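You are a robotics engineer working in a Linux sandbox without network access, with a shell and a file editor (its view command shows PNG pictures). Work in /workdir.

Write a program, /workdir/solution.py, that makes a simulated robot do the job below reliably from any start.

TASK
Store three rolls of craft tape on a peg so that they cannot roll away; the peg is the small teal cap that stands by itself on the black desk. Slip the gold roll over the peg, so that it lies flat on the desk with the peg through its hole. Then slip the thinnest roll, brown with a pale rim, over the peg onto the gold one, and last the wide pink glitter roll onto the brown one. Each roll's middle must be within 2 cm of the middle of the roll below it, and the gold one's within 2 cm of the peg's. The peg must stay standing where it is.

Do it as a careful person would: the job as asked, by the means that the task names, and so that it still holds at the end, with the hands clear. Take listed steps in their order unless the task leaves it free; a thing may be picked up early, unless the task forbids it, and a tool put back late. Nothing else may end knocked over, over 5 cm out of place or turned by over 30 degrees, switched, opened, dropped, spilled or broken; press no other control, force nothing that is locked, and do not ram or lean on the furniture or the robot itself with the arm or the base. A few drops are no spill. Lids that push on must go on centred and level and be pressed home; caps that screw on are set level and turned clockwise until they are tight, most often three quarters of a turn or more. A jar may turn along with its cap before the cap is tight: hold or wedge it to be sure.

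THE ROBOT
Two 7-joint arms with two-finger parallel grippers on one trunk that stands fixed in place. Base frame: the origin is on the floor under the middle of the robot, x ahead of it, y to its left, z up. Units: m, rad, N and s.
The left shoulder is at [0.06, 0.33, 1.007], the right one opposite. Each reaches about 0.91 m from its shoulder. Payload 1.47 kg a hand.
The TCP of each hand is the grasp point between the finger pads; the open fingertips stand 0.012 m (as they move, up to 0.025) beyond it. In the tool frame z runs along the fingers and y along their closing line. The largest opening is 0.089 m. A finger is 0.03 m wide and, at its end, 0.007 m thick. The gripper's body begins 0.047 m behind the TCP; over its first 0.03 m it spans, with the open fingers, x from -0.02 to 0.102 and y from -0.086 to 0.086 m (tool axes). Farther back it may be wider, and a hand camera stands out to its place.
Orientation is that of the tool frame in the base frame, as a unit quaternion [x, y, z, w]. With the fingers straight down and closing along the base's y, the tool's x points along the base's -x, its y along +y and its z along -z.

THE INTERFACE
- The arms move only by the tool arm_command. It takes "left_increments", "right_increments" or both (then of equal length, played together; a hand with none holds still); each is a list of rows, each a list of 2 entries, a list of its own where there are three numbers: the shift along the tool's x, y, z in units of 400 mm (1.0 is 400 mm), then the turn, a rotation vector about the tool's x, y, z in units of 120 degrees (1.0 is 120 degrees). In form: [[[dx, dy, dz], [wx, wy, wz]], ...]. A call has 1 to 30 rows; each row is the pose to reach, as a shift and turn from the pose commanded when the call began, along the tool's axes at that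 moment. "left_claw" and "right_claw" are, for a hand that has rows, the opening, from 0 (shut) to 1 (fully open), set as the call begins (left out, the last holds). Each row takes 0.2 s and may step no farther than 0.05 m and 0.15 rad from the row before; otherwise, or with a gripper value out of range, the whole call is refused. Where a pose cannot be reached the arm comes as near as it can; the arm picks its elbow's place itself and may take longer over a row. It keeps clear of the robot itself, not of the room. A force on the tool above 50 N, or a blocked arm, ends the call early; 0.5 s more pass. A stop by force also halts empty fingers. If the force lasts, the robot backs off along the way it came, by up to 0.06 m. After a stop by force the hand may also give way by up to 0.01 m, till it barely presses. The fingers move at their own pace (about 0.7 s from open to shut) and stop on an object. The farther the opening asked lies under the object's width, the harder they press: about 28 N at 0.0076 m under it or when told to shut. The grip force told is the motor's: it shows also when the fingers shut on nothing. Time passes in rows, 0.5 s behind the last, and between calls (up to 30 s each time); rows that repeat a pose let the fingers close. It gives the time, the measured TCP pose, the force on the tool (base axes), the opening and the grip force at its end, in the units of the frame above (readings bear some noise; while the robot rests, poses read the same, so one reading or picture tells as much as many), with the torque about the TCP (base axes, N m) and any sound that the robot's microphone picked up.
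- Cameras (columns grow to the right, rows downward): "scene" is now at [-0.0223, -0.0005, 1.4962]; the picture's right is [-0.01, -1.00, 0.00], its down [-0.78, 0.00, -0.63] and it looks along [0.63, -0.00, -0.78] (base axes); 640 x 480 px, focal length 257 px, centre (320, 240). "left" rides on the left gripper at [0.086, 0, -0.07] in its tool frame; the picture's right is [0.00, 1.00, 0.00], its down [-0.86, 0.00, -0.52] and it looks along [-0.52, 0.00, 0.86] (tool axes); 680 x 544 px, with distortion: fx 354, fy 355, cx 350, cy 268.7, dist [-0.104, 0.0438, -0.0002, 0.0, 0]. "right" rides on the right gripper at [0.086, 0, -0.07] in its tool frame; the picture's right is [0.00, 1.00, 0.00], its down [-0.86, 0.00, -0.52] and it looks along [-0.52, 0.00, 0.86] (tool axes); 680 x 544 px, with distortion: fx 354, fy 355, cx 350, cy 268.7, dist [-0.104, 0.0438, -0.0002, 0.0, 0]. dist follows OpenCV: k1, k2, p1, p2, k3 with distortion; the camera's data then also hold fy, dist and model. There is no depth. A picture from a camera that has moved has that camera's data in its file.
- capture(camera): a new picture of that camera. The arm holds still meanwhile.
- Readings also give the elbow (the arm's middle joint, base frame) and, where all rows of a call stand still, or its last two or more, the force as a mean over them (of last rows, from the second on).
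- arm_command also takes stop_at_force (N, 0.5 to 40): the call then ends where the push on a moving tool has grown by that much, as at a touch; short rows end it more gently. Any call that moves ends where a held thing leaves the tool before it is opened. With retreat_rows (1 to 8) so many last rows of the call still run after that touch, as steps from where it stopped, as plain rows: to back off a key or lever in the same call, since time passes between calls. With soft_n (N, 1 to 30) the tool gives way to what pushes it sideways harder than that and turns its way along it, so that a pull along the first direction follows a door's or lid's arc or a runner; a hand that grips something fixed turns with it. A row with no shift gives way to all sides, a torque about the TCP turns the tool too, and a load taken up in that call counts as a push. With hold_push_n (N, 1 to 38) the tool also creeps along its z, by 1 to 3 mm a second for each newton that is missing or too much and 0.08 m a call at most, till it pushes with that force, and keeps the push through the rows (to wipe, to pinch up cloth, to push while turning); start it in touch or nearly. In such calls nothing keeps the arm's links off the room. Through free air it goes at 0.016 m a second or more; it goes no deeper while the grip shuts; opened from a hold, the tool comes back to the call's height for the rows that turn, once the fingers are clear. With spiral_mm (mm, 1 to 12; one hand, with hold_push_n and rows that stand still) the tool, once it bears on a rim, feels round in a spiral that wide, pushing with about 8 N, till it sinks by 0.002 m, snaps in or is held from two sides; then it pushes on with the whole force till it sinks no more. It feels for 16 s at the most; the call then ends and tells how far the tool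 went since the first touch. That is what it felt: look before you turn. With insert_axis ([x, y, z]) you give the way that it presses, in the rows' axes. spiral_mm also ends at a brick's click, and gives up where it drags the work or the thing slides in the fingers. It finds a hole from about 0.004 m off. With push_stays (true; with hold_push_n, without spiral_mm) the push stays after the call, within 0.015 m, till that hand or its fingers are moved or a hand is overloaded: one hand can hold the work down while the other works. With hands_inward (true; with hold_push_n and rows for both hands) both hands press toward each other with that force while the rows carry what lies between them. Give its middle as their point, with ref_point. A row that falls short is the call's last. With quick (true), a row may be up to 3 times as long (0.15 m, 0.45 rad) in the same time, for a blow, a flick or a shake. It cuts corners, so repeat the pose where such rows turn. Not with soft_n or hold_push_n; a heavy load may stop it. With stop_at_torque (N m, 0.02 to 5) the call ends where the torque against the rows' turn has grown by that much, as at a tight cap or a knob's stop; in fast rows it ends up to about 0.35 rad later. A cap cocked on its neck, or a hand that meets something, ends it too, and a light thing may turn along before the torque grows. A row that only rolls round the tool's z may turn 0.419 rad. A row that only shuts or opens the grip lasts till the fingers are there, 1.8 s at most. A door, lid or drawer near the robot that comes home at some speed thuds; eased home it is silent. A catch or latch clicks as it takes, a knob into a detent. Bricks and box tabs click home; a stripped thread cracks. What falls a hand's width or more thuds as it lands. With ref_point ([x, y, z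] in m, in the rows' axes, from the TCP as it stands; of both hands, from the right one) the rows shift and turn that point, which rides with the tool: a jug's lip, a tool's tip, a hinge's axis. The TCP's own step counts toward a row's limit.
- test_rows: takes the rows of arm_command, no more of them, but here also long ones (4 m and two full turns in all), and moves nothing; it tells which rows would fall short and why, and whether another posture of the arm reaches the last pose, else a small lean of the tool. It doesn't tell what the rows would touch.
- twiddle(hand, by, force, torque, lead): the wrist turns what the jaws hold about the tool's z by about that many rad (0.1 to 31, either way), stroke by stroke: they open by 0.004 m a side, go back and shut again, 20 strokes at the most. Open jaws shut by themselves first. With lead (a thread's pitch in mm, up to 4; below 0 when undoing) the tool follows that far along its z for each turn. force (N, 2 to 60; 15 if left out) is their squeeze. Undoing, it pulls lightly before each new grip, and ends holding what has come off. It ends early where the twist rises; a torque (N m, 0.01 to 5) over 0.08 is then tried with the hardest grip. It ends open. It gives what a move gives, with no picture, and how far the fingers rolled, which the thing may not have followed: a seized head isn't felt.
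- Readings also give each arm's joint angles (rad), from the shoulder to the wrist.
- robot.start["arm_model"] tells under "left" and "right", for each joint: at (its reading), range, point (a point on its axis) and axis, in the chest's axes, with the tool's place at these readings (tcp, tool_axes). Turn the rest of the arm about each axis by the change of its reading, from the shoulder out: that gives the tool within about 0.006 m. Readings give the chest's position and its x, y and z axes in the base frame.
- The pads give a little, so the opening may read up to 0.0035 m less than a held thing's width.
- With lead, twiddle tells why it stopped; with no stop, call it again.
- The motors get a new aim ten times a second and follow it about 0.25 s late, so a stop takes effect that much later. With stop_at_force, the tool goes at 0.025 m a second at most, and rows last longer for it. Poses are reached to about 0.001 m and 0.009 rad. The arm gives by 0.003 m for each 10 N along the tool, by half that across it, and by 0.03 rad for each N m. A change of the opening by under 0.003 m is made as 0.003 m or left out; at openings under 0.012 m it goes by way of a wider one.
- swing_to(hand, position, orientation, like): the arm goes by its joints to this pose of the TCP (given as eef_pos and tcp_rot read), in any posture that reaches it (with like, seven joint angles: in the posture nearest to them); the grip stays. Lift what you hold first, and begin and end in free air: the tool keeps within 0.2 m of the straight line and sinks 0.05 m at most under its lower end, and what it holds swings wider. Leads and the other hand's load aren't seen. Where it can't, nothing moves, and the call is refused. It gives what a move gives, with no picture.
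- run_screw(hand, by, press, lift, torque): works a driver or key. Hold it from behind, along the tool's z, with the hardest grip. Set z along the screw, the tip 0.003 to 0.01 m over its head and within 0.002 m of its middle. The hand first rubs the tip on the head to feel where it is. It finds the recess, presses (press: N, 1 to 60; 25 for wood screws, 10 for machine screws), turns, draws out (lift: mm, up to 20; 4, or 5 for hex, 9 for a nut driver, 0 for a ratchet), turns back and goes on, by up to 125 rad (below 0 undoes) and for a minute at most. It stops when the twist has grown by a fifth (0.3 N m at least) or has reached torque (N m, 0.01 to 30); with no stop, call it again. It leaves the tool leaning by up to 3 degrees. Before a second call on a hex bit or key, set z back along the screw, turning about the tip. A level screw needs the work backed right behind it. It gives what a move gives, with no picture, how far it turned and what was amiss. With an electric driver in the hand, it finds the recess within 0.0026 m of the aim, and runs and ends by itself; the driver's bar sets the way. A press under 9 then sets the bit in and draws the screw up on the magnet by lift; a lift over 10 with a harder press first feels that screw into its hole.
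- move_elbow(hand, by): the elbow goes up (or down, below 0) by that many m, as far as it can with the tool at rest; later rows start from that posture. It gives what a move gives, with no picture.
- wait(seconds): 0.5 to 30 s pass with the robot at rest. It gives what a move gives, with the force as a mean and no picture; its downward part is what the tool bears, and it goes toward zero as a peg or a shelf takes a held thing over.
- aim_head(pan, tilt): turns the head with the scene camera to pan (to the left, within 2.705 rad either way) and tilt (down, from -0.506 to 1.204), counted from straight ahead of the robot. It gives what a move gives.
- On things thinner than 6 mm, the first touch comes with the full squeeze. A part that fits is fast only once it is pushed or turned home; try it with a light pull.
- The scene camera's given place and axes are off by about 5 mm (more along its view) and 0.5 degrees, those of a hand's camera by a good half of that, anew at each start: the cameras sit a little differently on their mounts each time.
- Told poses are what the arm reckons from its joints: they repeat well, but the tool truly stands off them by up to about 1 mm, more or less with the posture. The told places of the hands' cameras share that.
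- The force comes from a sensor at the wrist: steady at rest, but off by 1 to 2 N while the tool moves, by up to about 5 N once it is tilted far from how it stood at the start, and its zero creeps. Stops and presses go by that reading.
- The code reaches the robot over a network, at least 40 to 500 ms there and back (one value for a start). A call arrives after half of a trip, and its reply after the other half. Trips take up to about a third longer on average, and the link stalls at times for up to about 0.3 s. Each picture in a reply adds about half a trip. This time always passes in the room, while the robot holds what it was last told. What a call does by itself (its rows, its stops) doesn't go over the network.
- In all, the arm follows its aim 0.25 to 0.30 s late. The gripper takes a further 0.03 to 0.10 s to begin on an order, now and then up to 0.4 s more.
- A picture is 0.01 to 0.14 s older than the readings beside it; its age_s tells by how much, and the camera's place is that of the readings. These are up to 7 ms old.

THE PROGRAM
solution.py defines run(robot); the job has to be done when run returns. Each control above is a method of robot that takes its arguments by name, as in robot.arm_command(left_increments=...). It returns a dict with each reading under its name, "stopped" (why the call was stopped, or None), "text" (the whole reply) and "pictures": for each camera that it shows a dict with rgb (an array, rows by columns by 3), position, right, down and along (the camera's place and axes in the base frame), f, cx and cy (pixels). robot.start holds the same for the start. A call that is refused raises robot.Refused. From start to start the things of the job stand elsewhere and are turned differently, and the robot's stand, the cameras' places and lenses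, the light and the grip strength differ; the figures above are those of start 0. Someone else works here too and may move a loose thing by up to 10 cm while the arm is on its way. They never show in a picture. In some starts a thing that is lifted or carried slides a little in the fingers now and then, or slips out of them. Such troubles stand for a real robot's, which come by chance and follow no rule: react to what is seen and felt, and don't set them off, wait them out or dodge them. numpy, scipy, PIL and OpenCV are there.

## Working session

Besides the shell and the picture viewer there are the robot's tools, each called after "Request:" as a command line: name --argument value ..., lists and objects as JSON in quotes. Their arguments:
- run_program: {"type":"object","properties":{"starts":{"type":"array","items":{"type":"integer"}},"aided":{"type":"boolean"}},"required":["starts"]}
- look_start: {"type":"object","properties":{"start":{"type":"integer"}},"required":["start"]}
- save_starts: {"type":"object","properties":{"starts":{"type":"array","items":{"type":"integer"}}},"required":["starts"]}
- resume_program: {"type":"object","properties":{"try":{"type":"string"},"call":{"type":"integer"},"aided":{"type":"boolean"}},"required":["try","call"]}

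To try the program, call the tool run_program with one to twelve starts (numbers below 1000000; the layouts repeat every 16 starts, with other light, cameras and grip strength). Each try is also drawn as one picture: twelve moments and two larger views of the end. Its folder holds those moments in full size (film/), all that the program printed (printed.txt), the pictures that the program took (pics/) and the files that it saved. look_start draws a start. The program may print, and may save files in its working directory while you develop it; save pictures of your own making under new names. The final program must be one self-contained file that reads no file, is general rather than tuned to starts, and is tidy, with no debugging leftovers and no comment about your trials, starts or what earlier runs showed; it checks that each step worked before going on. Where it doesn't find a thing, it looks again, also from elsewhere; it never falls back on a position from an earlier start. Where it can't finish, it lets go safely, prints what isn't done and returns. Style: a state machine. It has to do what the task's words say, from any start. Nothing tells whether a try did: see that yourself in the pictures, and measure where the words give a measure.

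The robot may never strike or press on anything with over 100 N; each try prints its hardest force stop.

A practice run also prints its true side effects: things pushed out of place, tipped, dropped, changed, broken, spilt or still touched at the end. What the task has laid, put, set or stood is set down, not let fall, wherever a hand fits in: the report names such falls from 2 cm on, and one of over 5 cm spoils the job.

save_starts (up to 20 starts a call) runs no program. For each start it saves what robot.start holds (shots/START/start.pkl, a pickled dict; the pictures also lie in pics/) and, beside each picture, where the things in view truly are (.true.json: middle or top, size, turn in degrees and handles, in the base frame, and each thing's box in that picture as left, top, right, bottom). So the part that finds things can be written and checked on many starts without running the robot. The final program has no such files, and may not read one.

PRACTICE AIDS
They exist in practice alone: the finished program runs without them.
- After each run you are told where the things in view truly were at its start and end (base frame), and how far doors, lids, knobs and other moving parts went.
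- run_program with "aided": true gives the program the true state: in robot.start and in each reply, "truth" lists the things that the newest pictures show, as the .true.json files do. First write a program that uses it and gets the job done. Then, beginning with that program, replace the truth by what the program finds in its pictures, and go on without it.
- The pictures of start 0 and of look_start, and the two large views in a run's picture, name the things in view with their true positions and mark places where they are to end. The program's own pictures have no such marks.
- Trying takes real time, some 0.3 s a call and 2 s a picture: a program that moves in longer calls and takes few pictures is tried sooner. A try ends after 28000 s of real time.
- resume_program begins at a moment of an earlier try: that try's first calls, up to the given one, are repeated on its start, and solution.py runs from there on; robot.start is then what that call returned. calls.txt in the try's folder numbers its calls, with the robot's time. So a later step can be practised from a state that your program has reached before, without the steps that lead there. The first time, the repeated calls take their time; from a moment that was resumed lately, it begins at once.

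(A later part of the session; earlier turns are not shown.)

Request:
run_program --starts '[27,28,30,31]' --aided true

```text
start 27: the program ran to its end; ended at 138 s after 100 calls; force stops 0; side effects: none; picture: runs/007_start27/film.png
truly, at the start (base frame, m): foil washi tape middle [0.715, -0.187, 0.756], turned 55.0 degrees; desk front strip top [0.74, 0.25, 0.75], turned -90.0 degrees; lettered washi tape middle [0.788, 0.07, 0.754], turned -6.0 degrees; glitter washi tape middle [0.86, 0.241, 0.758], turned -33.0 degrees; glue stick cap middle [0.74, 0.0, 0.767], turned -90.0 degrees
truly, at the end (base frame, m): foil washi tape middle [0.741, 0.0, 0.756], turned 76.0 degrees; desk front strip top [0.74, 0.25, 0.75], turned -90.0 degrees; lettered washi tape middle [0.741, 0.0, 0.767], turned -8.0 degrees; glitter washi tape middle [0.74, 0.0, 0.779], turned -53.0 degrees
truly, parts that move: ink pad lid turns from 0 (shut) to 180 (open) degrees: 180 at the start, 180 to 180 on the way, 180 at the end
The gold, brown and pink rolls are on the peg.
gold /reach>CHOOSE; gold /approach>CHOOSE

start 28: the program ran to its end; ended at 463 s after 268 calls; force stops 0; side effects: none; picture: runs/007_start28/film.png
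truly, at the start (base frame, m): foil washi tape middle [0.668, -0.185, 0.756], turned 42.0 degrees; desk front strip top [0.74, 0.2, 0.75], turned -90.0 degrees; lettered washi tape middle [0.68, 0.46, 0.754], turned -148.0 degrees; glitter washi tape middle [0.729, 0.29, 0.758], turned 23.0 degrees
truly, at the end (base frame, m): foil washi tape middle [0.74, -0.05, 0.756], turned 60.0 degrees; desk front strip top [0.74, 0.2, 0.75], turned -90.0 degrees; lettered washi tape middle [0.739, -0.051, 0.767], turned 180.0 degrees; glitter washi tape middle [0.741, -0.051, 0.779], turned -2.0 degrees
truly, parts that move: ink pad lid turns from 0 (shut) to 180 (open) degrees: 180 at the start, 180 to 180 on the way, 180 at the end
Not on the peg: pink roll; too many attempts at the pink roll failed.
gold /carry:Dropped; gold /reach>CHOOSE; gold /approach>CHOOSE; brown align err [-2.  1.] tilt 7; brown/align>SET_DOWN; pink /check:Hindered; pink /back_off:Hindered; pink /back_off:Hindered; pink /back_off:Hindered; pink /approach>CHOOSE; pink /approach>CHOOSE; pink /approach>CHOOSE; pink /approach>CHOOSE; pink /approach>CHOOSE; pink /approach>CHOOSE; pink /approach>CHOOSE; pink /approach>CHOOSE; pink /approach>CHOOSE; pink /approach>CHOOSE; pink /approach>CHOOSE; pink /approach>CHOOSE; pink /approach>CHOOSE; pink /approach>CHOOSE; pink /approach>CHOOSE; pink /approach>CHOOSE; pink /approach>CHOOSE

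start 30: the program ran to its end; ended at 179 s after 104 calls; force stops 0; side effects: none; picture: runs/007_start30/film.png
truly, at the start (base frame, m): foil washi tape middle [0.626, -0.354, 0.756], turned -33.0 degrees; desk front strip top [0.69, 0.15, 0.75], turned -90.0 degrees; lettered washi tape middle [0.632, 0.289, 0.754], turned -33.0 degrees; glitter washi tape middle [0.714, 0.063, 0.758], turned -136.0 degrees
truly, at the end (base frame, m): foil washi tape middle [0.691, -0.1, 0.756], turned -11.0 degrees; desk front strip top [0.69, 0.15, 0.75], turned -90.0 degrees; lettered washi tape middle [0.69, -0.1, 0.767], turned -64.0 degrees; glitter washi tape middle [0.69, -0.1, 0.779], turned -155.0 degrees; glue stick middle [0.69, 0.65, 0.791], turned -90.0 degrees; glue stick cap middle [0.69, -0.1, 0.767], turned -90.0 degrees
truly, parts that move: ink pad lid turns from 0 (shut) to 180 (open) degrees: 180 at the start, 180 to 180 on the way, 180 at the end
The gold, brown and pink rolls are on the peg.
pink /carry:Dropped

start 31: the program ran to its end; ended at 155 s after 87 calls; force stops 0; side effects: none; picture: runs/007_start31/film.png
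truly, at the start (base frame, m): foil washi tape middle [0.777, -0.416, 0.756], turned -174.0 degrees; desk front strip top [0.74, 0.2, 0.75], turned -90.0 degrees; lettered washi tape middle [0.669, 0.088, 0.754], turned -60.0 degrees; glitter washi tape middle [0.649, -0.02, 0.758], turned 62.0 degrees; glue stick cap middle [0.74, -0.05, 0.767], turned -90.0 degrees
truly, at the end (base frame, m): foil washi tape middle [0.74, -0.05, 0.756], turned -154.0 degrees; desk front strip top [0.74, 0.2, 0.75], turned -90.0 degrees; lettered washi tape middle [0.741, -0.051, 0.767], turned -68.0 degrees; glitter washi tape middle [0.74, -0.05, 0.779], turned 63.0 degrees; glue stick middle [0.74, 0.7, 0.791], turned -90.0 degrees
The gold, brown and pink rolls are on the peg.
```

```bash
cd /workdir && cat mk.sh && wc -l src/*.py && cat src/a_vision.py
```

```text
#!/bin/bash
cd /workdir; cat src/a_vision.py src/b_motion.py src/c_job.py > final.py
if [ "$1" = final ]; then cp final.py solution.py; else cat final.py src/z_debug.py $2 > solution.py; fi
python3 -c "import runpy; runpy.run_path('solution.py')"
  262 src/a_vision.py
  246 src/b_motion.py
  506 src/c_job.py
   58 src/z_debug.py
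 1072 total
"""Store three rolls of craft tape on the teal peg: gold, then brown, then pink.

A roll is taken across its outside with the hand leaning forward. That lean
reaches the whole front of the desk and puts the hand's camera straight above
the roll, so that the peg is seen through the roll's hole while it is lined up.
Units are metres, radians and newtons, in the base frame.
"""
from dataclasses import dataclass
from enum import Enum, auto

import cv2
import numpy as np
from scipy.ndimage import gaussian_filter1d, maximum_filter
from scipy.spatial.transform import Rotation

UP = np.array([0.0, 0.0, 1.0])


@dataclass(frozen=True)
class Shape:
    """An upright cylinder, with a hole if it is a roll."""
    name: str
    radius: float
    hole: float
    height: float


GOLD = Shape("gold roll", 0.0208, 0.0155, 0.013)
BROWN = Shape("brown roll", 0.0197, 0.0155, 0.008)
PINK = Shape("pink roll", 0.0197, 0.0155, 0.017)
PEG = Shape("peg", 0.0125, 0.0, 0.035)
PALE = Shape("roll with a pale rim", 0.0197, 0.0155, 0.0125)  # brown or pink
ROLLS = (GOLD, BROWN, PINK)

DESK_HEIGHT = 0.75  # a usual desk; the pictures and the fingertips correct it
WORKSPACE = np.array([[0.35, -0.85], [1.00, 0.85]])  # x, y limits of the search


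# ---------------------------------------------------------------- seeing

def heading(yaw):
    yaw = np.asarray(yaw, float)
    return np.stack([np.cos(yaw), np.sin(yaw), np.zeros_like(yaw)], axis=-1)


def apart(a, b):
    """Distance between two points as seen from above."""
    return float(np.hypot(a[0] - b[0], a[1] - b[1]))


class View:
    """A hand camera's picture, read at points of the base frame."""

    def __init__(self, picture, shift=0.0):
        self.origin = np.asarray(picture["position"], float) + shift
        self.axes = np.array([picture[k] for k in ("right", "down", "along")], float)
        self.focal = np.array([picture["f"], picture.get("fy", picture["f"])])
        self.middle = np.array([picture["cx"], picture["cy"]])
        self.dist = np.asarray(picture.get("dist", np.zeros(5)), float)
        self.rgb = cv2.GaussianBlur(np.asarray(picture["rgb"], np.float32), (0, 0), 0.6)
        red, green, blue = cv2.split(self.rgb)
        self.warm = 0.6 * red + 0.4 * green
        tint = (np.minimum(green, 1.15 * blue) - red) / (green + 10)
        self.teal = green * np.clip(tint / 0.2, 0, 1)

    def project(self, points):
        local = (points - self.origin) @ self.axes.T
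        depth = np.maximum(local[..., 2], 1e-3)
        x, y = local[..., 0] / depth, local[..., 1] / depth
        k1, k2, p1, p2, k3 = self.dist
        r2 = np.minimum(x * x + y * y, 4.0)
        gain = 1 + r2 * (k1 + r2 * (k2 + r2 * k3))
        u = x * gain + 2 * p1 * x * y + p2 * (r2 + 2 * x * x)
        v = y * gain + 2 * p2 * x * y + p1 * (r2 + 2 * y * y)
        return np.stack([u, v], axis=-1) * self.focal + self.middle

    def sample(self, image, points):
        """Values of an image of this view at a 2-D array of points; NaN out of view."""
        pixels = self.project(points).astype(np.float32)
        return cv2.remap(image, pixels, None, cv2.INTER_LINEAR,
                         borderMode=cv2.BORDER_CONSTANT, borderValue=(np.nan,) * 4)

    def at_height(self, point, z):
        """The place at height z on the line of sight to a point."""
        ray = point - self.origin
        return self.origin + ray * (z - self.origin[2]) / ray[2]

    def pixel_size(self, point):
        return np.linalg.norm(point - self.origin) / self.focal[0]

    def slant(self, point):
        """How far from straight above a point is seen."""
        return np.arctan2(apart(point, self.origin), self.origin[2] - point[2])

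    def plane(self, z, near=None, reach=None):
        """A millimetre grid on the level z, within reach of a point or all round."""
        if near is None:
            near, reach = self.origin, 1.6 * (self.origin[2] - z)
        low = np.maximum(near[:2] - reach, WORKSPACE[0])
        high = np.minimum(near[:2] + reach, WORKSPACE[1])
        x, y = np.meshgrid(*(np.arange(a, max(b, a + 0.002), 0.001) for a, b in zip(low, high)))
        return np.stack([x, y, np.full_like(x, z)], axis=-1)


@dataclass
class Sighting:
    """The top face of a roll or the peg, as one picture shows it."""
    shape: Shape
    top: np.ndarray  # its middle; the distance comes from its apparent size
    share: float     # how much of its outline was seen
    oval: float      # how far the outline is from a level circle


def around(image, radius, count=16):
    """A millimetre image shifted to each of count points of a circle."""
    pad = int(radius * 1000) + 2
    padded = np.pad(image, pad, constant_values=np.nan)
    rows, columns = image.shape
    steps = np.round(heading(np.arange(count) * 2 * np.pi / count) * radius * 1000).astype(int)
    return np.stack([padded[pad + dy:pad + dy + rows, pad + dx:pad + dx + columns]
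                     for dx, dy, _ in steps])


def all_but(count, stack):
    """The least value along the first axis once the count lowest are left out."""
    return np.partition(np.nan_to_num(stack, nan=-1.0), count, axis=0)[count]


def peaks(score, grid, least):
    """Grid points of the score's highest local maxima."""
    score = cv2.GaussianBlur(score.astype(np.float32), (0, 0), 1.0)
    found = np.argwhere((score > least) & (score == maximum_filter(score, 21)))
    return [grid[i, j] for i, j in sorted(found, key=lambda ij: -score[tuple(ij)])[:12]]


def fit_outline(view, shape, top, spans=(0.003, 0.002, 0.001)):
    """Fit a level circle to the outline of a top face that lies near top.

    Each pass looks, within its span of the circle so far, for the steepest
    fall of brightness outward. Gives a Sighting, or None.
    """
    image = view.teal if shape is PEG else view.warm
    angles = np.arange(72) * 2 * np.pi / 72
    rays = heading(angles)
    waves = np.column_stack([rays[:, :2], np.full(72, shape.radius),
                             np.cos(2 * angles), np.sin(2 * angles)])
    for span in spans:
        pixel = view.pixel_size(top)
        count = int(3 * max(span / pixel, 1.5)) + 9
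        offsets = np.arange(-count, count + 1) * pixel / 3
        profile = view.sample(image, top + rays[:, None] * (shape.radius + offsets)[:, None])
        fall = np.nan_to_num(-3 * gaussian_filter1d(profile, 2.0, axis=1, order=1))
        best = fall[:, 9:-9].argmax(axis=1) + 9
        before, peak, after = (fall[np.arange(72), best + i] for i in (-1, 0, 1))
        seen = (peak > 2.0) & (peak >= before) & (peak >= after)
        if seen.sum() < 24:
            return None
        fine = 0.5 * (before - after) / np.minimum(before - 2 * peak + after, -1e-9)
        gaps, terms = (offsets[best] + fine * pixel / 3)[seen], waves[seen]
        limit = max(0.0004, 0.7 * pixel)
        weights = np.ones(len(gaps))
        for width in (6, 4, 3, 2, 1.5, 1, 1, 1):
            fit = weighted_fit(terms[:, :3], gaps, weights)
            misses = gaps - terms[:, :3] @ fit
            weights = 1 / (1 + (misses / (width * limit)) ** 2)
        ray = top + [fit[0], fit[1], 0.0] - view.origin
        top = view.origin + ray / np.clip(1 + fit[2], 0.7, 1.4)
    oval = weighted_fit(terms, gaps, 1 / (1 + (misses / (3 * limit)) ** 2))[3:]
    return Sighting(shape, top, np.sum(np.abs(misses) < limit) / 72, float(np.hypot(*oval)))


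def weighted_fit(terms, values, weights):
    return np.linalg.lstsq(terms * weights[:, None], values * weights, rcond=None)[0]


def locate(view, shape, top, aside=0.006, rise=0.008):
    """Find a top face that should be at top, give or take aside and rise."""
    image = view.teal if shape is PEG else view.warm
    steps = np.arange(-aside, aside + 1e-6, 0.00075)
    shifts = np.array([[x, y, 0.0] for x in steps for y in steps])
    tops = np.vstack([view.at_height(top, top[2] + dz) + shifts
                      for dz in np.linspace(-rise, rise, 7)])
    rays, margin = heading(np.arange(36) * np.pi / 18), 0.0003 + view.pixel_size(top)
    inner, outer = (view.sample(image, tops[:, None] + rays * (shape.radius + side * margin))
                    for side in (-1, 1))
    votes = np.nan_to_num(np.clip((inner - outer) / (inner + 20), -0.05, 0.3)).mean(axis=1)
    return fit_outline(view, shape, tops[votes.argmax()], (0.0015, 0.001))


def band(top, radii, angles=np.arange(24) * np.pi / 12):
    """Points on level circles round top."""
    return top + heading(angles)[:, None] * np.asarray(radii)[:, None]


def median_colour(view, points):
    colours = view.sample(view.rgb, points).reshape(-1, 3)
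    colours = colours[np.isfinite(colours[:, 0])]
    return np.median(colours, axis=0) + 3 if len(colours) else np.full(3, np.nan)


def yellowness(view, top):
    """How much yellower a rim is than the black desk round it."""
    rim = median_colour(view, band(top, [0.017, 0.018]))
    desk = median_colour(view, band(top, [0.028, 0.032]))
    return 1 - (rim[2] / rim[0]) / np.clip(desk[2] / desk[0], 0.75, 1.0)


def wall_depth(view, top):
    """How far down a roll's hole its lining goes, on the side that faces the camera."""
    away = np.arctan2(*(top - view.origin)[1::-1])
    depths = np.arange(0.0, 0.028, 0.0005)
    wall = band(top, [PALE.hole], away + np.linspace(-0.6, 0.6, 15)) - depths[:, None] * UP
    shade = np.median(np.log(view.sample(view.warm, wall) + 25), axis=0)
    fall = -gaussian_filter1d(shade, 2.0, order=1)
    foot = (fall == maximum_filter(fall, 7)) & (depths > 0.005) & (depths < 0.022)
    return depths[np.argmax(np.where(foot, fall, 0))] if foot.any() else np.nan


def name_roll(view, top):
    """Which roll this is, by the colour of its rim or else by its width; PALE if unclear."""
    if yellowness(view, top) > 0.36:
        return GOLD
    if 0.25 < view.slant(top) < 0.85:
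        depth = wall_depth(view, top)
        for shape in ROLLS:
            if abs(depth - shape.height) < 0.0016:
                return shape
    return PALE


def find_rolls(view, z, near=None, reach=None):
    """Rolls lying flat with their tops near height z: bright rims, darker inside and out."""
    grid = view.plane(z, near, reach)
    image = np.log(view.sample(view.warm, grid) + 25)
    rim = around(image, 0.0175)
    score = np.minimum(all_but(4, rim - around(image, 0.024)),
                       all_but(7, rim - around(image, 0.010)))
    found = []
    for top in peaks(score, grid, 0.2):
        rough = fit_outline(view, PALE, top)
        if rough:
            seen = fit_outline(view, name_roll(view, rough.top), rough.top, (0.002, 0.001))
            if seen and seen.share > 0.6 and abs(seen.top[2] - z) < 0.04:
                found.append(seen)
    return found


def find_pegs(view, z, near=None, reach=None):
    """Plain teal discs of the peg's size near height z, with dark desk round them."""
    grid = view.plane(z, near, reach)
    image = view.sample(view.teal, grid)
    face = around(image, 0.009)
    score = np.minimum(all_but(5, face - around(image, 0.016)), all_but(0, face))
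    found = []
    for top in peaks(score, grid, 12.0):
        seen = locate(view, PEG, top, 0.003, 0.016)
        if seen and seen.share > 0.5 and abs(seen.top[2] - z) < 0.04:
            face = median_colour(view, band(seen.top, [0.004, 0.008]))
            desk = median_colour(view, band(seen.top, [0.035, 0.045]))
            if desk[1] < 0.8 * face[1] and face[0] < 0.85 * face[1]:
                found.append(seen)
    return found
```

```bash
cd /workdir && cat src/b_motion.py src/z_debug.py
```

```text
# ---------------------------------------------------------------- the hands

FULL_OPENING = 0.089
HOLD_OPENING = 0.030   # well under a roll's width, yet wider than the peg
HELD_WIDTH = 0.034     # jaws wider than this have a roll between them
ROLL_WIDTH = 0.039
HALF_FINGER = 0.015
TOUCH_FORCE = 3.5
LEAN = np.radians(45)
SURVEY_LEAN = np.radians(38)
ELBOW_UP = [0.0, -0.3, 0.0, 2.3, 0.0, 0.4, 0.0]


class Hindered(Exception):
    """A move did not get where it was sent."""


class Dropped(Exception):
    """The held roll has left the fingers."""


def fingertip(opening):
    """How far the fingertips stand beyond the TCP; they swing on 55 mm links."""
    return np.sqrt(0.055 ** 2 - (opening / 2 - 0.009) ** 2) - 0.0299


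def corner(opening=ROLL_WIDTH):
    """The point between the leaning fingers' lowest corners, in the tool frame."""
    return np.array([-HALF_FINGER, 0.0, fingertip(opening)])


@dataclass(frozen=True)
class Pose:
    """A hand leaning toward the direction yaw, jaws level, its corner at point."""
    point: np.ndarray
    yaw: float
    lean: float

    @property
    def rotation(self):
        ahead = heading(self.yaw)
        x = ahead * np.cos(self.lean) + UP * np.sin(self.lean)
        z = ahead * np.sin(self.lean) - UP * np.cos(self.lean)
        return np.column_stack([x, np.cross(z, x), z])

    @property
    def tcp(self):
        return self.point - self.rotation @ corner()

    def at(self, place=None, z=None):
        """The same lean above another place, at another height, or both."""
        x, y = (self.point if place is None else place)[:2]
        return Pose(np.array([x, y, self.point[2] if z is None else z]), self.yaw, self.lean)

    def back(self, distance):
        return self.at(self.point - distance * heading(self.yaw))


class Arm:
    """One arm with its hand."""

    def __init__(self, robot, name, readings):
        self.robot, self.name, self.readings = robot, name, readings
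        model = robot.start["arm_model"][name]
        joints = np.array(model["point"])
        self.shoulder = joints[1] + readings["chest position"]
        self.side = np.sign(self.shoulder[1])
        self.span = np.linalg.norm(joints[3] - joints[1]) + np.linalg.norm(joints[4] - joints[3])
        hand = np.array(model["tcp"]) - joints[5]
        self.wrist_back = abs(hand @ model["axis"][6])
        self.wrist_aside = np.sqrt(hand @ hand - self.wrist_back ** 2)
        self.pose = None          # the last pose asked for
        self.parked = False
        self.holding = False
        self.camera_offset = np.zeros(3)  # ahead of and left of where the camera is said to be
        self.seen_desk = None     # the desk's height as this camera sees it

    @property
    def tcp(self):
        return np.array(self.readings[self.name + "_eef_pos"])

    @property
    def rotation(self):
        return Rotation.from_quat(self.readings[self.name + "_tcp_rot"]).as_matrix()

    @property
    def opening(self):
        return self.readings[self.name + "_grip_width"]

    @property
    def here(self):
        point = self.tcp + self.rotation @ corner()
        return self.pose.at(point, point[2])

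    def bearing(self, place):
        return np.arctan2(*(place[:2] - self.shoulder[:2])[::-1])

    def stretch(self, pose):
        """How far the wrist is from the shoulder in a pose."""
        x, y, z = pose.rotation.T @ (self.shoulder - pose.tcp)
        return np.hypot(z + self.wrist_back, np.hypot(x, y) - self.wrist_aside)

    def swing(self, pose):
        """Go to a pose in free air by the joints, ending with the elbow up."""
        self.readings.update(self.robot.swing_to(
            hand=self.name, position=pose.tcp.tolist(), like=ELBOW_UP,
            orientation=Rotation.from_matrix(pose.rotation).as_quat().tolist()))
        self.pose, self.parked = pose, False
        if np.linalg.norm(self.tcp - pose.tcp) > 0.02:
            raise Hindered

    def move(self, pose, opening=None, pace=0.04):
        """Go straight to a pose, starting and stopping gently; pace is the longest row."""
        for _ in range(2):
            shift, turn = self._way_to(pose)
            count = int(1.5 * max(np.linalg.norm(shift) / pace, np.linalg.norm(turn) / 0.14)) + 1
            if count > 28:
                here = self.here
                self.move(Pose((here.point + pose.point) / 2, (here.yaw + pose.yaw) / 2,
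                               (here.lean + pose.lean) / 2), opening, pace)
                return self.move(pose, opening, pace)
            part = np.minimum(np.arange(1, count + 2) / count, 1.0)
            stopped = self._play(pose, shift, turn, part * part * (3 - 2 * part), opening)
            if stopped:
                break
            if np.linalg.norm(self.tcp - pose.tcp) < 0.004:
                return
        raise Hindered

    def feel_down(self, lowest):
        """Sink slowly until something is touched; False if nothing is, down to lowest."""
        pose = self.here.at(z=lowest)
        shift, turn = self._way_to(pose)
        count = min(int(np.linalg.norm(shift) / 0.003) + 1, 30)
        return self._play(pose, shift, turn, np.arange(1, count + 1) / count, None,
                          stop_at_force=TOUCH_FORCE)

    def set_jaws(self, opening):
        self._play(self.pose, np.zeros(3), np.zeros(3), np.ones(3), opening)

    def _way_to(self, pose):
        """Shift and turn to a pose, in the tool's axes."""
        same_lean = (pose.yaw, pose.lean) == (self.pose.yaw, self.pose.lean)
        turn = Rotation.from_matrix(self.rotation.T @ pose.rotation).as_rotvec()
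        if same_lean and np.linalg.norm(turn) < 0.015:
            return self.rotation.T @ (pose.point - self.here.point), np.zeros(3)
        return self.rotation.T @ (pose.tcp - self.tcp), turn

    def _play(self, pose, shift, turn, parts, opening, **options):
        """Run one call; tells whether it was stopped."""
        options[self.name + "_increments"] = [
            [(part * shift / 0.4).tolist(), (part * turn / np.radians(120)).tolist()]
            for part in parts]
        if opening is not None:
            options[self.name + "_claw"] = min(opening / FULL_OPENING, 1.0)
        reply = self.robot.arm_command(**options)
        self.readings.update(reply)
        self.pose, self.parked = pose, False
        if self.holding and self.opening < HELD_WIDTH:
            self.holding = False
            raise Dropped
        return bool(reply["stopped"])


# ---------------------------------------------------------------- planning

LOOK_BACK = 0.085  # a roll is named from this far before it


def hand_points(opening):
    """Points that fill the fingers, their links and the gripper's body, in the tool frame."""
    tip, pad = fingertip(opening), opening / 2
    boxes = (((-0.015, 0.015), (pad, pad + 0.009), (tip - 0.022, tip)),
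             ((-0.016, 0.016), (pad, pad + 0.017), (tip - 0.045, tip - 0.022)),
             ((-0.016, 0.016), (pad - 0.010, pad + 0.037), (tip - 0.075, tip - 0.048)),
             ((-0.020, 0.020), (0.0, pad + 0.042), (-0.077, -0.047)),
             ((-0.040, 0.000), (0.0, 0.055), (-0.130, -0.077)))
    half = np.vstack([
        np.stack(np.meshgrid(*(np.linspace(a, b, int((b - a) / 0.007) + 2) for a, b in box)),
                 axis=-1).reshape(-1, 3) for box in boxes])
    return np.vstack([half, half * [1, -1, 1]])


HAND_POINTS = {opening: hand_points(opening) for opening in (0.060, 0.050)}


@dataclass
class Obstacle:
    top: np.ndarray
    radius: float


@dataclass
class Stance:
    """How a hand stands at a roll, and how awkward that is."""
    cost: float
    pose: Pose
    opening: float
    possible: bool


def clearance(pose, opening, obstacles):
    points = pose.tcp + HAND_POINTS[opening] @ pose.rotation.T
    least = 1.0
    for obstacle in obstacles:
        gap = points - obstacle.top
        aside = np.maximum(np.hypot(gap[:, 0], gap[:, 1]) - obstacle.radius, 0)
        least = min(least, np.hypot(aside, np.maximum(gap[:, 2], 0)).min())
    return least


def best_stance(arm, point, lean, obstacles, failed=()):
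    """The easiest way for an arm to stand at point, away from stances that have failed."""
    stances = []
    for aside in np.radians(np.arange(-70, 71, 5)):
        pose = Pose(point, arm.bearing(point) + aside, lean)
        spare = arm.span - arm.stretch(pose)
        folded = arm.stretch(pose.back(LOOK_BACK))
        cost = abs(aside) + 60 * max(0, 0.035 - spare) + 30 * max(0, 0.22 - folded)
        cost += sum(1.0 for name, yaw in failed if name == arm.name and abs(yaw - pose.yaw) < 0.3)
        for opening in HAND_POINTS:
            room = clearance(pose, opening, obstacles)
            possible = spare > 0.003 and room > 0.001
            total = cost + 150 * max(0, 0.015 - room) + 60 * (0.060 - opening) + 50 * (not possible)
            stances.append(Stance(total, pose, opening, possible))
    return min(stances, key=lambda stance: stance.cost)


def route(start, goal, obstacles, depth):
    """Places to pass on the way to goal so that a roll is not carried over anything.

    depth gives the least and greatest x at which there is known to be desk.
    """
    def cost(places):
        legs = list(zip([start] + places, places))
        path = np.vstack([np.linspace(a[:2], b[:2], 25) for a, b in legs])
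        nearest = [np.linalg.norm(path - o.top[:2], axis=1).min() for o in obstacles]
        return (sum(apart(a, b) for a, b in legs) + 0.03 * len(places)
                + 10 * sum(max(0, 0.058 - d) for d in nearest))

    detours = [o.top + 0.075 * heading(angle)
               for o in obstacles for angle in np.arange(12) * np.pi / 6]
    return min([[goal]] + [[via, goal] for via in detours if depth[0] <= via[0] <= depth[1]],
               key=cost)


# ======== development only
import pickle as _pk, traceback as _tb
_NAMES={'gold':'foil washi tape','brown':'lettered washi tape','pink':'glitter washi tape','peg':'glue stick cap'}
class _Spy:
    def __init__(s,r): s.r=r; s.start=r.start; s.Refused=r.Refused; s.truth={}; s.log=[]; s.trace=[]; s.job=None; s.state=''; s.note(r.start); s.peg0=None; s.events=[]; s.clock=0
    def note(s,rep):
        for k in rep.get('truth') or []: s.truth[k['name']]=k
        return rep
    def __getattr__(s,n):
        f=getattr(s.r,n)
        def g(**k):
            try: rep=s.note(f(**k))
            except s.r.Refused as e: s.say('REFUSED '+str(e)[:200],True); raise
            s.clock=rep.get('clock',s.clock); j=s.job; a=j.arm
            if n=='capture':
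                s.log.append(dict(tag=s.state+' '+(j.roll.name.split()[0] if len(j.stacked)<3 else ''),hand=k['camera'],pic={x:v for x,v in rep['pictures'][k['camera']].items() if x!='rgb'},truth={x:s.truth.get(v) for x,v in _NAMES.items()},pose=(a.tcp,a.rotation),w=a.opening,off=a.camera_offset,seen_desk=a.seen_desk,desk=j.desk,yaw=a.pose.yaw))
                s.say('  pic %d'%(len(s.log)-1))
            elif rep['stopped'] and 'as much as was asked' not in rep['stopped']: s.say('STOP '+rep['stopped'][:90],'left the tool' not in rep['stopped'])
            p=s.truth.get(_NAMES['peg'])
            if p:
                if s.peg0 is None: s.peg0=p
                if np.abs(np.subtract(p['centre'],s.peg0['centre'])).max()>0.0015 or p['tilt']>1+s.peg0['tilt']: s.say('PEG %s tilt %s in %s'%(p['centre'],p['tilt'],s.state),True); s.peg0=p
            return rep
        return g
    def say(s,t,loud=False):
        s.trace.append('%6.1f %s'%(s.clock,t))
        if loud: s.events.append(t)
_locate=locate
def run(robot):
    global locate
    spy=_Spy(robot); job=Job(spy); spy.job=job
    def loc(view,shape,top,*a,**k):
        r=_locate(view,shape,top,*a,**k)
        spy.say('    locate %s %s'%(shape.name,r and (np.round((r.top-top)*1000,1).tolist(),round(float(r.share),2),round(r.oval*1000,2)))); return r
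    locate=loc
    def wrap(name,f):
        def g():
            spy.state=name; n=job.setbacks; r=job.roll.name[:5]
            spy.say(name+' '+r+' '+str([(l.shape.name[:5],np.round(l.place[:2],3).tolist()) for l in job.loose])+' peg %s'%(None if job.peg is None else np.round(job.peg,4)))
            try: out=f()
            except Exception as e: spy.say('%s/%s:%s'%(r,name,type(e).__name__),True); raise
            if name=='choose' and job.pick: spy.say('   %s pick %s put %s'%(job.arm.name,*[np.round([x.cost,x.pose.yaw,x.pose.lean,x.opening,job.arm.stretch(x.pose)],3) for x in (job.pick,job.put)]))
            if name in('align','lower') and job.arm.holding: spy.say('   sag %.1f here %s'%(job.sag*1000,np.round(job.arm.here.point,4)))
            if name=='align':
                t=spy.truth.get(_NAMES[job.roll.name.split()[0]]); p=spy.truth.get(_NAMES['peg'])
                if t and p:
                    e=np.subtract(t['centre'],p['centre'])[:2]*1000; spy.say('%s align err %s tilt %s'%(r,e.round(),t['tilt']),np.abs(e).max()>1.5 or t['tilt']>3)
            if job.setbacks>n: spy.say('%s/%s>%s'%(r,name,out.name),True)
            return out
        return g
    if '_inject' in globals(): _inject(job,spy)
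    for st in State:
        if st is not State.END: setattr(job,st.name.lower(),wrap(st.name.lower(),getattr(job,st.name.lower())))
    try: job.run()
    finally:
        _pk.dump((spy.log,None),open('log.pkl','wb')); open('trace.txt','w').write('\n'.join(spy.trace)+'\n'); print('; '.join(spy.events))
```

```bash
cd /workdir && cat src/c_job.py
```

```text
# ---------------------------------------------------------------- the job

GRIP_HEIGHT = 0.001    # of the fingers' corners over the desk
CARRY_HEIGHT = 0.047   # just clear of the peg
TRAVEL_HEIGHT = 0.08
BEFORE_PEG = 0.06
MAX_SETBACKS = 20      # for each roll
MAX_STEPS = 600

# Where the hands look from, as x and distance out to their own side.
SURVEY_PLACES = ((0.52, 0.24), (0.58, 0.04), (0.58, 0.48), (0.44, 0.12), (0.66, 0.30))
PARK_PLACE = (0.52, 0.42)


class State(Enum):
    SURVEY = auto()     # look over the desk for the peg and the next roll
    CHOOSE = auto()     # pick the arm and its stances
    CALIBRATE = auto()  # measure the hand's camera and the peg together
    APPROACH = auto()   # look at the roll from close by and make sure which it is
    REACH = auto()      # put the open fingers down on both sides of it
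    GRASP = auto()
    CARRY = auto()
    ALIGN = auto()      # centre the roll's hole on the peg
    LOWER = auto()
    CHECK = auto()      # see that the roll lies flat round the peg
    UNHOOK = auto()     # take a roll off that hangs on the peg's top
    SET_DOWN = auto()   # put a badly held roll on the desk, to take it anew
    LOST = auto()       # the roll has slipped out
    BACK_OFF = auto()   # a move was hindered
    END = auto()


@dataclass(eq=False)
class LooseRoll:
    shape: Shape
    place: np.ndarray


class Job:
    """The state machine: each state is a method that gives the next state."""

    def __init__(self, robot):
        self.robot = robot
        readings = dict(robot.start)
        self.arms = [Arm(robot, name, readings) for name in ("left", "right")]
        self.arm = None            # the arm at work
        self.desk, self.desk_felt = DESK_HEIGHT, False
        self.peg = None            # its place
        self.loose = []            # rolls that lie on the desk
        self.depth = [np.inf, -np.inf]  # the range of x in which things were seen
        self.stacked = []
        self.pick = self.put = None  # stances at the roll and at the peg
        self.hang = None           # the held roll's top from the fingers' corner, tool frame
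        self.first_hang = None     # its height over the corner when it was gripped
        self.failed = []           # (arm, yaw) of stances that led nowhere
        self.setbacks = 0
        self.check_due = False     # the roll may have landed on the peg
        self.trouble = "it ran out of steps"

    def run(self):
        state = State.SURVEY
        for _ in range(MAX_STEPS):
            if state is State.END:
                break
            if self.setbacks > MAX_SETBACKS:
                self.trouble = f"too many attempts at the {self.roll.name} failed"
                break
            try:
                state = getattr(self, state.name.lower())()
            except Dropped:
                state = self.setback(State.LOST)
            except (Hindered, self.robot.Refused):
                state = self.setback(State.BACK_OFF)
        self.finish()

    def setback(self, state):
        self.setbacks += 1
        return state

    # ------------------------------------------------------------ what is known

    @property
    def roll(self):
        return ROLLS[len(self.stacked)]

    @property
    def stack_top(self):
        return self.desk + sum(roll.height for roll in self.stacked)

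    @property
    def peg_top(self):
        return self.above(self.peg, PEG.height)

    def above(self, place, height):
        return np.array([place[0], place[1], self.desk + height])

    def target(self):
        """The loose roll that is, or may be, the next one."""
        for shape in (self.roll, PALE):
            for loose in self.loose:
                if loose.shape is shape:
                    return loose
        return None

    def obstacles(self, but=None, peg=True):
        things = [Obstacle(self.above(loose.place, PINK.height), GOLD.radius)
                  for loose in self.loose if loose is not but]
        if peg:
            things.append(Obstacle(self.peg_top, PEG.radius))
            if self.stacked:
                things.append(Obstacle(np.append(self.peg[:2], self.stack_top), GOLD.radius))
        return things

    def look(self):
        arm = self.arm
        picture = self.robot.capture(camera=arm.name)["pictures"][arm.name]
        shift = Rotation.from_rotvec(arm.pose.yaw * UP).apply(arm.camera_offset)
        if arm.seen_desk is not None:
            shift[2] = self.desk - arm.seen_desk
        return View(picture, shift)

    def note_rolls(self, view, near=None, reach=None):
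        """Enter the rolls that a view shows; gives their entries."""
        entries = []
        for seen in find_rolls(view, self.desk + PALE.height, near, reach):
            place = view.at_height(seen.top, self.desk + seen.shape.height)
            if self.peg is not None and apart(place, self.peg) < 0.02:
                continue
            shape = PALE if seen.shape in self.stacked else seen.shape
            entry = next((e for e in self.loose if apart(e.place, place) < 0.025), None)
            if entry is None:
                self.loose = [e for e in self.loose
                              if shape is PALE or e.shape is not shape or e in entries]
                entry = LooseRoll(shape, place)
                self.loose.append(entry)
            entry.place = place
            if shape is not PALE:
                for other in self.loose:
                    if other.shape is shape:
                        other.shape = PALE
                entry.shape = shape
            entries.append(entry)
            self.note_desk(place)
        return entries

    def note_peg(self, view, near=None, reach=None):
        pegs = find_pegs(view, self.desk + PEG.height, near, reach)
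        if pegs:
            self.peg = view.at_height(pegs[0].top, self.desk + PEG.height)
            self.note_desk(self.peg)
        return bool(pegs)

    def note_desk(self, place):
        self.depth = [min(self.depth[0], place[0]), max(self.depth[1], place[0])]

    def see_peg(self, view, least_share=0.5):
        """Measure the peg anew where it was last seen; tells whether it is there."""
        seen = locate(view, PEG, self.peg_top, 0.009)
        if not seen or seen.share < least_share:
            return False
        self.peg = view.at_height(seen.top, self.peg_top[2])
        return True

    def see_held(self, view):
        """Measure the roll in the fingers; gives its top, or None if it sits badly."""
        arm = self.arm
        point = arm.here.point
        seen = locate(view, self.roll, point + arm.rotation @ self.hang)
        if not seen or seen.share < 0.5 or seen.oval > 0.0004:
            return None
        self.hang = arm.rotation.T @ (seen.top - point)
        if self.first_hang is None:
            self.first_hang = seen.top[2] - point[2]
        return seen.top if self.sag < self.roll.height - GRIP_HEIGHT - 0.002 else None

    @property
    def sag(self):
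        """How far the held roll has slid down in the fingers."""
        return self.first_hang - (self.arm.rotation @ self.hang)[2]

    # ------------------------------------------------------------ getting about

    def high_pose(self, arm, place):
        return Pose(self.above((place[0], place[1] * arm.side), 0.25), 0.0, SURVEY_LEAN)

    def rise(self, arm, height=TRAVEL_HEIGHT):
        if arm.here.point[2] < self.desk + height - 0.003:
            arm.move(arm.here.at(z=self.desk + height), pace=0.02)

    def travel(self, arm, pose, opening=None):
        self.rise(arm)
        arm.move(pose, opening)

    def park(self, arm):
        if not arm.parked:
            self.travel(arm, self.high_pose(arm, PARK_PLACE))
            arm.parked = True

    def use(self, arm):
        """Make this the arm at work, with the other one out of its way."""
        for other in self.arms:
            if other is not arm:
                self.park(other)
        self.arm = arm

    def unfold(self):
        """Turn both hands so that their cameras are on top; either may have to go first."""
        for place in (SURVEY_PLACES[0], PARK_PLACE, SURVEY_PLACES[0]):
            for arm in self.arms:
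                if arm.pose is None:
                    try:
                        arm.swing(self.high_pose(arm, place))
                    except (Hindered, self.robot.Refused):
                        arm.pose = None
        return all(arm.pose is not None for arm in self.arms)

    def let_go(self, opening):
        self.arm.holding = False
        self.arm.set_jaws(opening)
        if self.arm.opening < opening - 0.004:
            self.arm.set_jaws(opening)

    # ------------------------------------------------------------ the states

    def survey(self):
        if not self.unfold():
            self.trouble = "the hands could not be brought over the desk"
            return State.END
        for index, place in enumerate(SURVEY_PLACES):
            for arm in self.arms:
                if index == 0:
                    self.arm = arm
                else:
                    self.use(arm)
                pose = self.high_pose(arm, place)
                if np.linalg.norm(arm.here.point - pose.point) > 0.01:
                    self.travel(arm, pose, FULL_OPENING)
                view = self.look()
                if self.peg is None:
                    self.note_peg(view)
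                self.note_rolls(view)
            if self.peg is not None and self.target():
                return State.CHOOSE
        self.trouble = f"the {(PEG if self.peg is None else self.roll).name} was not found"
        return State.END

    def choose(self):
        target = self.target()
        if self.peg is None or target is None:
            return State.CHECK if self.check_due and self.peg is not None else State.SURVEY
        at_peg = np.append(self.peg[:2], self.stack_top + GRIP_HEIGHT)
        plans = []
        for arm in self.arms:
            for lean in LEAN + np.radians([0, 5, 10]):
                pick = best_stance(arm, self.above(target.place, GRIP_HEIGHT), lean,
                                   self.obstacles(but=target), self.failed)
                put = best_stance(arm, at_peg, lean, self.obstacles(but=target, peg=False))
                cost = (pick.cost + min(put.cost, 20) + 15 * (lean - LEAN)
                        + abs(arm.bearing(target.place)) + 0.2 * (arm is not self.arm))
                plans.append((cost, arm, pick, put))
        _, arm, self.pick, self.put = min(plans, key=lambda plan: plan[0])
        if not self.pick.possible:
            self.trouble = f"no hand can get at the {self.roll.name}"
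            return State.END
        self.use(arm)
        return State.CALIBRATE if arm.seen_desk is None else State.APPROACH

    def calibrate(self):
        """Seen with the hand turned both ways, the peg seems to circle by the camera's error."""
        arm, terms, places, heights = self.arm, [], [], []
        arm.camera_offset = np.zeros(3)
        for turn in (0.6, -0.6, 0.0):
            pose = Pose(self.above(self.peg, TRAVEL_HEIGHT), arm.bearing(self.peg) + turn, LEAN)
            while arm.stretch(pose) > arm.span - 0.015:
                pose = pose.back(0.01)
            self.travel(arm, pose, 0.060)
            view = self.look()
            pegs = find_pegs(view, self.peg_top[2], self.peg, 0.05)
            if not pegs:
                self.peg = None
                return self.setback(State.SURVEY)
            self.peg = pegs[0].top
            turned = Rotation.from_rotvec(pose.yaw * UP).as_matrix()[:2, :2]
            terms.append(np.hstack([np.eye(2), -turned]))
            places.append(pegs[0].top[:2])
            heights.append(pegs[0].top[2])
        terms, places = np.vstack(terms), np.concatenate(places)
        fit = np.linalg.lstsq(terms, places, rcond=None)[0]
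        if np.abs(terms @ fit - places).max() > 0.0015 or np.hypot(*fit[2:]) > 0.012:
            return self.setback(State.CALIBRATE)
        arm.camera_offset = np.append(fit[2:], 0.0)
        arm.seen_desk = np.median(heights) - PEG.height
        if not self.desk_felt and abs(arm.seen_desk - self.desk) > 0.012:
            self.desk = arm.seen_desk
        self.peg = self.above(fit[:2], PEG.height)
        return State.CHOOSE

    def approach(self):
        target = self.target()
        expected = target.place
        pose = self.pick.pose.at(expected, self.desk + TRAVEL_HEIGHT).back(LOOK_BACK)
        self.travel(self.arm, pose, self.pick.opening)
        target.shape = PALE
        if not any(entry is target for entry in self.note_rolls(self.look(), expected, 0.17)):
            self.loose = [loose for loose in self.loose if loose is not target]
            return self.setback(State.CHOOSE)
        if target.shape is PALE:
            self.failed.append((self.arm.name, pose.yaw))
        if target.shape is not self.roll or apart(target.place, expected) > 0.008:
            return self.setback(State.CHOOSE)
        return State.REACH

    def reach(self):
        arm, target, pose = self.arm, self.target(), self.pick.pose
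        arm.move(pose.at(target.place, self.desk + CARRY_HEIGHT))
        if not self.see_loose(target):
            return self.setback(State.CHOOSE)
        arm.move(pose.at(target.place, self.desk + CARRY_HEIGHT))
        touched = arm.feel_down(self.desk - 0.015)
        surface = (arm.tcp + arm.rotation @ corner(arm.opening))[2]
        if not touched or surface > self.desk + (0.005 if self.desk_felt else 0.014):
            self.failed.append((arm.name, pose.yaw))
            return self.setback(State.CHOOSE)
        if not self.desk_felt:
            self.desk, self.desk_felt = surface, True
        arm.move(arm.here.at(z=surface + GRIP_HEIGHT))
        if not self.see_loose(target):
            return self.setback(State.CHOOSE)
        if apart(target.place, arm.here.point) > 0.0008:
            arm.move(pose.at(target.place, surface + GRIP_HEIGHT))
        return State.GRASP

    def see_loose(self, target):
        """Measure the roll under the hand anew; tells whether it is still there."""
        view, top = self.look(), self.above(target.place, self.roll.height)
        seen = locate(view, self.roll, top)
        if not seen or seen.share < 0.55 or abs(seen.top[2] - top[2]) > 0.014:
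            return False
        target.place = view.at_height(seen.top, top[2])
        return True

    def grasp(self):
        arm, target = self.arm, self.target()
        if not self.close_on_roll():
            self.failed.append((arm.name, arm.pose.yaw))
            return self.setback(State.CHOOSE)
        self.loose = [loose for loose in self.loose if loose is not target]
        self.hang = arm.rotation.T @ UP * (self.roll.height - GRIP_HEIGHT)
        self.first_hang = None
        if self.see_held(self.look()) is None:
            self.let_go(self.pick.opening)
            self.loose.append(target)
            self.failed.append((arm.name, arm.pose.yaw))
            return self.setback(State.CHOOSE)
        self.check_due = False
        return State.CARRY if self.put.possible else self.setback(State.SET_DOWN)

    def close_on_roll(self):
        """Shut the jaws; they open again unless they hold something as wide as a roll."""
        arm, opening = self.arm, self.arm.opening
        arm.set_jaws(HOLD_OPENING)
        if arm.opening > ROLL_WIDTH + 0.005:
            arm.set_jaws(HOLD_OPENING)
        arm.holding = HELD_WIDTH < arm.opening < ROLL_WIDTH + 0.005
        if not arm.holding:
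            self.let_go(opening)
        return arm.holding

    def carry_to(self, pose):
        arm = self.arm
        self.rise(arm, CARRY_HEIGHT)
        depth = (min(self.depth[0], self.peg[0] - 0.08), self.depth[1])
        for place in route(arm.here.point, pose.point, self.obstacles(), depth):
            arm.move(pose.at(place, self.desk + CARRY_HEIGHT), pace=0.028)

    def carry(self):
        arm, pose = self.arm, self.put.pose.at(self.peg)
        self.carry_to(pose.back(BEFORE_PEG))
        view = self.look()
        top = self.see_held(view)
        if top is None:
            return self.setback(State.SET_DOWN)
        if not self.see_peg(view, 0.35):
            self.note_peg(view, self.peg, 0.15)
            return self.setback(State.SET_DOWN)
        arm.move(arm.here.at(arm.here.point + self.peg - top, self.desk + CARRY_HEIGHT + self.sag),
                 pace=0.02)
        return State.ALIGN

    def align(self):
        arm = self.arm
        for tolerance in (0.0, 0.0006, 0.0007, 0.0009, 0.0012, 0.0015):
            view = self.look()
            top = self.see_held(view)
            if top is None or not self.see_peg(view):
                break
            if apart(top, self.peg) < tolerance:
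                return State.LOWER
            arm.move(arm.here.at(arm.here.point + self.peg - top,
                                 self.peg_top[2] + GRIP_HEIGHT + self.sag + 0.005))
        return self.setback(State.SET_DOWN)

    def lower(self):
        arm = self.arm
        seated = self.stack_top + GRIP_HEIGHT + self.sag
        for _ in range(2):
            touched = arm.feel_down(seated - 0.007)
            if arm.here.point[2] < seated + 0.004:
                break
        if not touched or arm.here.point[2] > seated + 0.004:
            return self.setback(State.SET_DOWN)
        self.let_go(self.put.opening)
        self.check_due = True
        return State.CHECK

    def check(self):
        arm, covered = self.arm, False
        self.check_due = False
        for height in (0.06, 0.09):
            self.rise(arm, self.stack_top - self.desk + height)
            arm.move(self.put.pose.at(self.peg, self.stack_top + height), self.put.opening)
            view = self.look()
            peg_seen = self.see_peg(view, 0.7)
            top = np.append(self.peg[:2], self.stack_top + self.roll.height)
            seen = locate(view, self.roll, top, 0.0045, 0.009)
            if (peg_seen and seen and seen.share > 0.55 and seen.oval < 0.0006
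                    and abs(seen.top[2] - top[2]) < 0.006 and apart(seen.top, top) < 0.006
                    and (self.roll is GOLD or yellowness(view, seen.top) < 0.36)):
                self.stacked.append(self.roll)
                self.failed, self.setbacks = [], 0
                return State.END if len(self.stacked) == len(ROLLS) else State.CHOOSE
            covered = covered or not peg_seen
        return self.setback(State.UNHOOK if covered else State.CHOOSE)

    def unhook(self):
        arm = self.arm
        arm.move(self.put.pose.at(self.peg, self.desk + CARRY_HEIGHT + 0.01), 0.060)
        arm.feel_down(max(self.stack_top + 0.002, self.peg_top[2] - 0.013))
        if not self.close_on_roll():
            self.check_due = True
            return self.setback(State.SURVEY)
        self.rise(arm, CARRY_HEIGHT + 0.012)
        return State.SET_DOWN

    def set_down(self):
        """The free place is beside the peg, where both arms reach."""
        arm = self.arm
        obstacles, stances = self.obstacles(), []
        for x in (self.peg[0], self.peg[0] - 0.06):
            for y in self.peg[1] + arm.side * np.array([0.09, 0.14, 0.19, -0.09, -0.14]):
                point = self.above((x, y), GRIP_HEIGHT)
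                if all(apart(point, obstacle.top) > 0.07 for obstacle in obstacles):
                    stance = best_stance(arm, point, arm.pose.lean, obstacles)
                    stances.append((stance.cost + 2 * apart(point, arm.here.point), stance))
        stance = min(stances, key=lambda entry: entry[0])[1]
        self.carry_to(stance.pose)
        for _ in range(2):
            arm.feel_down(self.desk - 0.005)
            if arm.here.point[2] < self.desk + 0.02:
                break
        self.let_go(stance.opening)
        self.loose.append(LooseRoll(self.roll, stance.pose.point))
        return State.CHOOSE

    def lost(self):
        arm = self.arm
        place = arm.here.point
        self.let_go(self.put.opening)
        self.rise(arm)
        self.check_due = apart(place, self.peg) < 0.09
        arm.move(arm.here.at(z=self.desk + 0.12).back(0.05))
        self.note_rolls(self.look(), place, 0.2)
        return State.CHOOSE

    def back_off(self):
        arm = self.arm
        if arm.holding:
            return State.SET_DOWN
        self.failed.append((arm.name, arm.pose.yaw))
        for arm in self.arms:
            self.rise(arm, 0.14)
            arm.swing(self.high_pose(arm, PARK_PLACE))
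            arm.parked = True
        return State.CHOOSE

    def finish(self):
        """Put down what is held, take the hands clear and say how things stand."""
        for arm in self.arms:
            try:
                if arm.holding:
                    self.arm, arm.holding = arm, False
                    arm.feel_down(self.desk - 0.005)
                    self.let_go(0.060)
                if arm.pose is not None:
                    self.park(arm)
            except (Hindered, self.robot.Refused):
                print(f"The {arm.name} hand could not be parked.")
        missing = ", ".join(roll.name for roll in ROLLS if roll not in self.stacked)
        print(f"Not on the peg: {missing}; {self.trouble}." if missing
              else "The gold, brown and pink rolls are on the peg.")


def run(robot):
    Job(robot).run()
```

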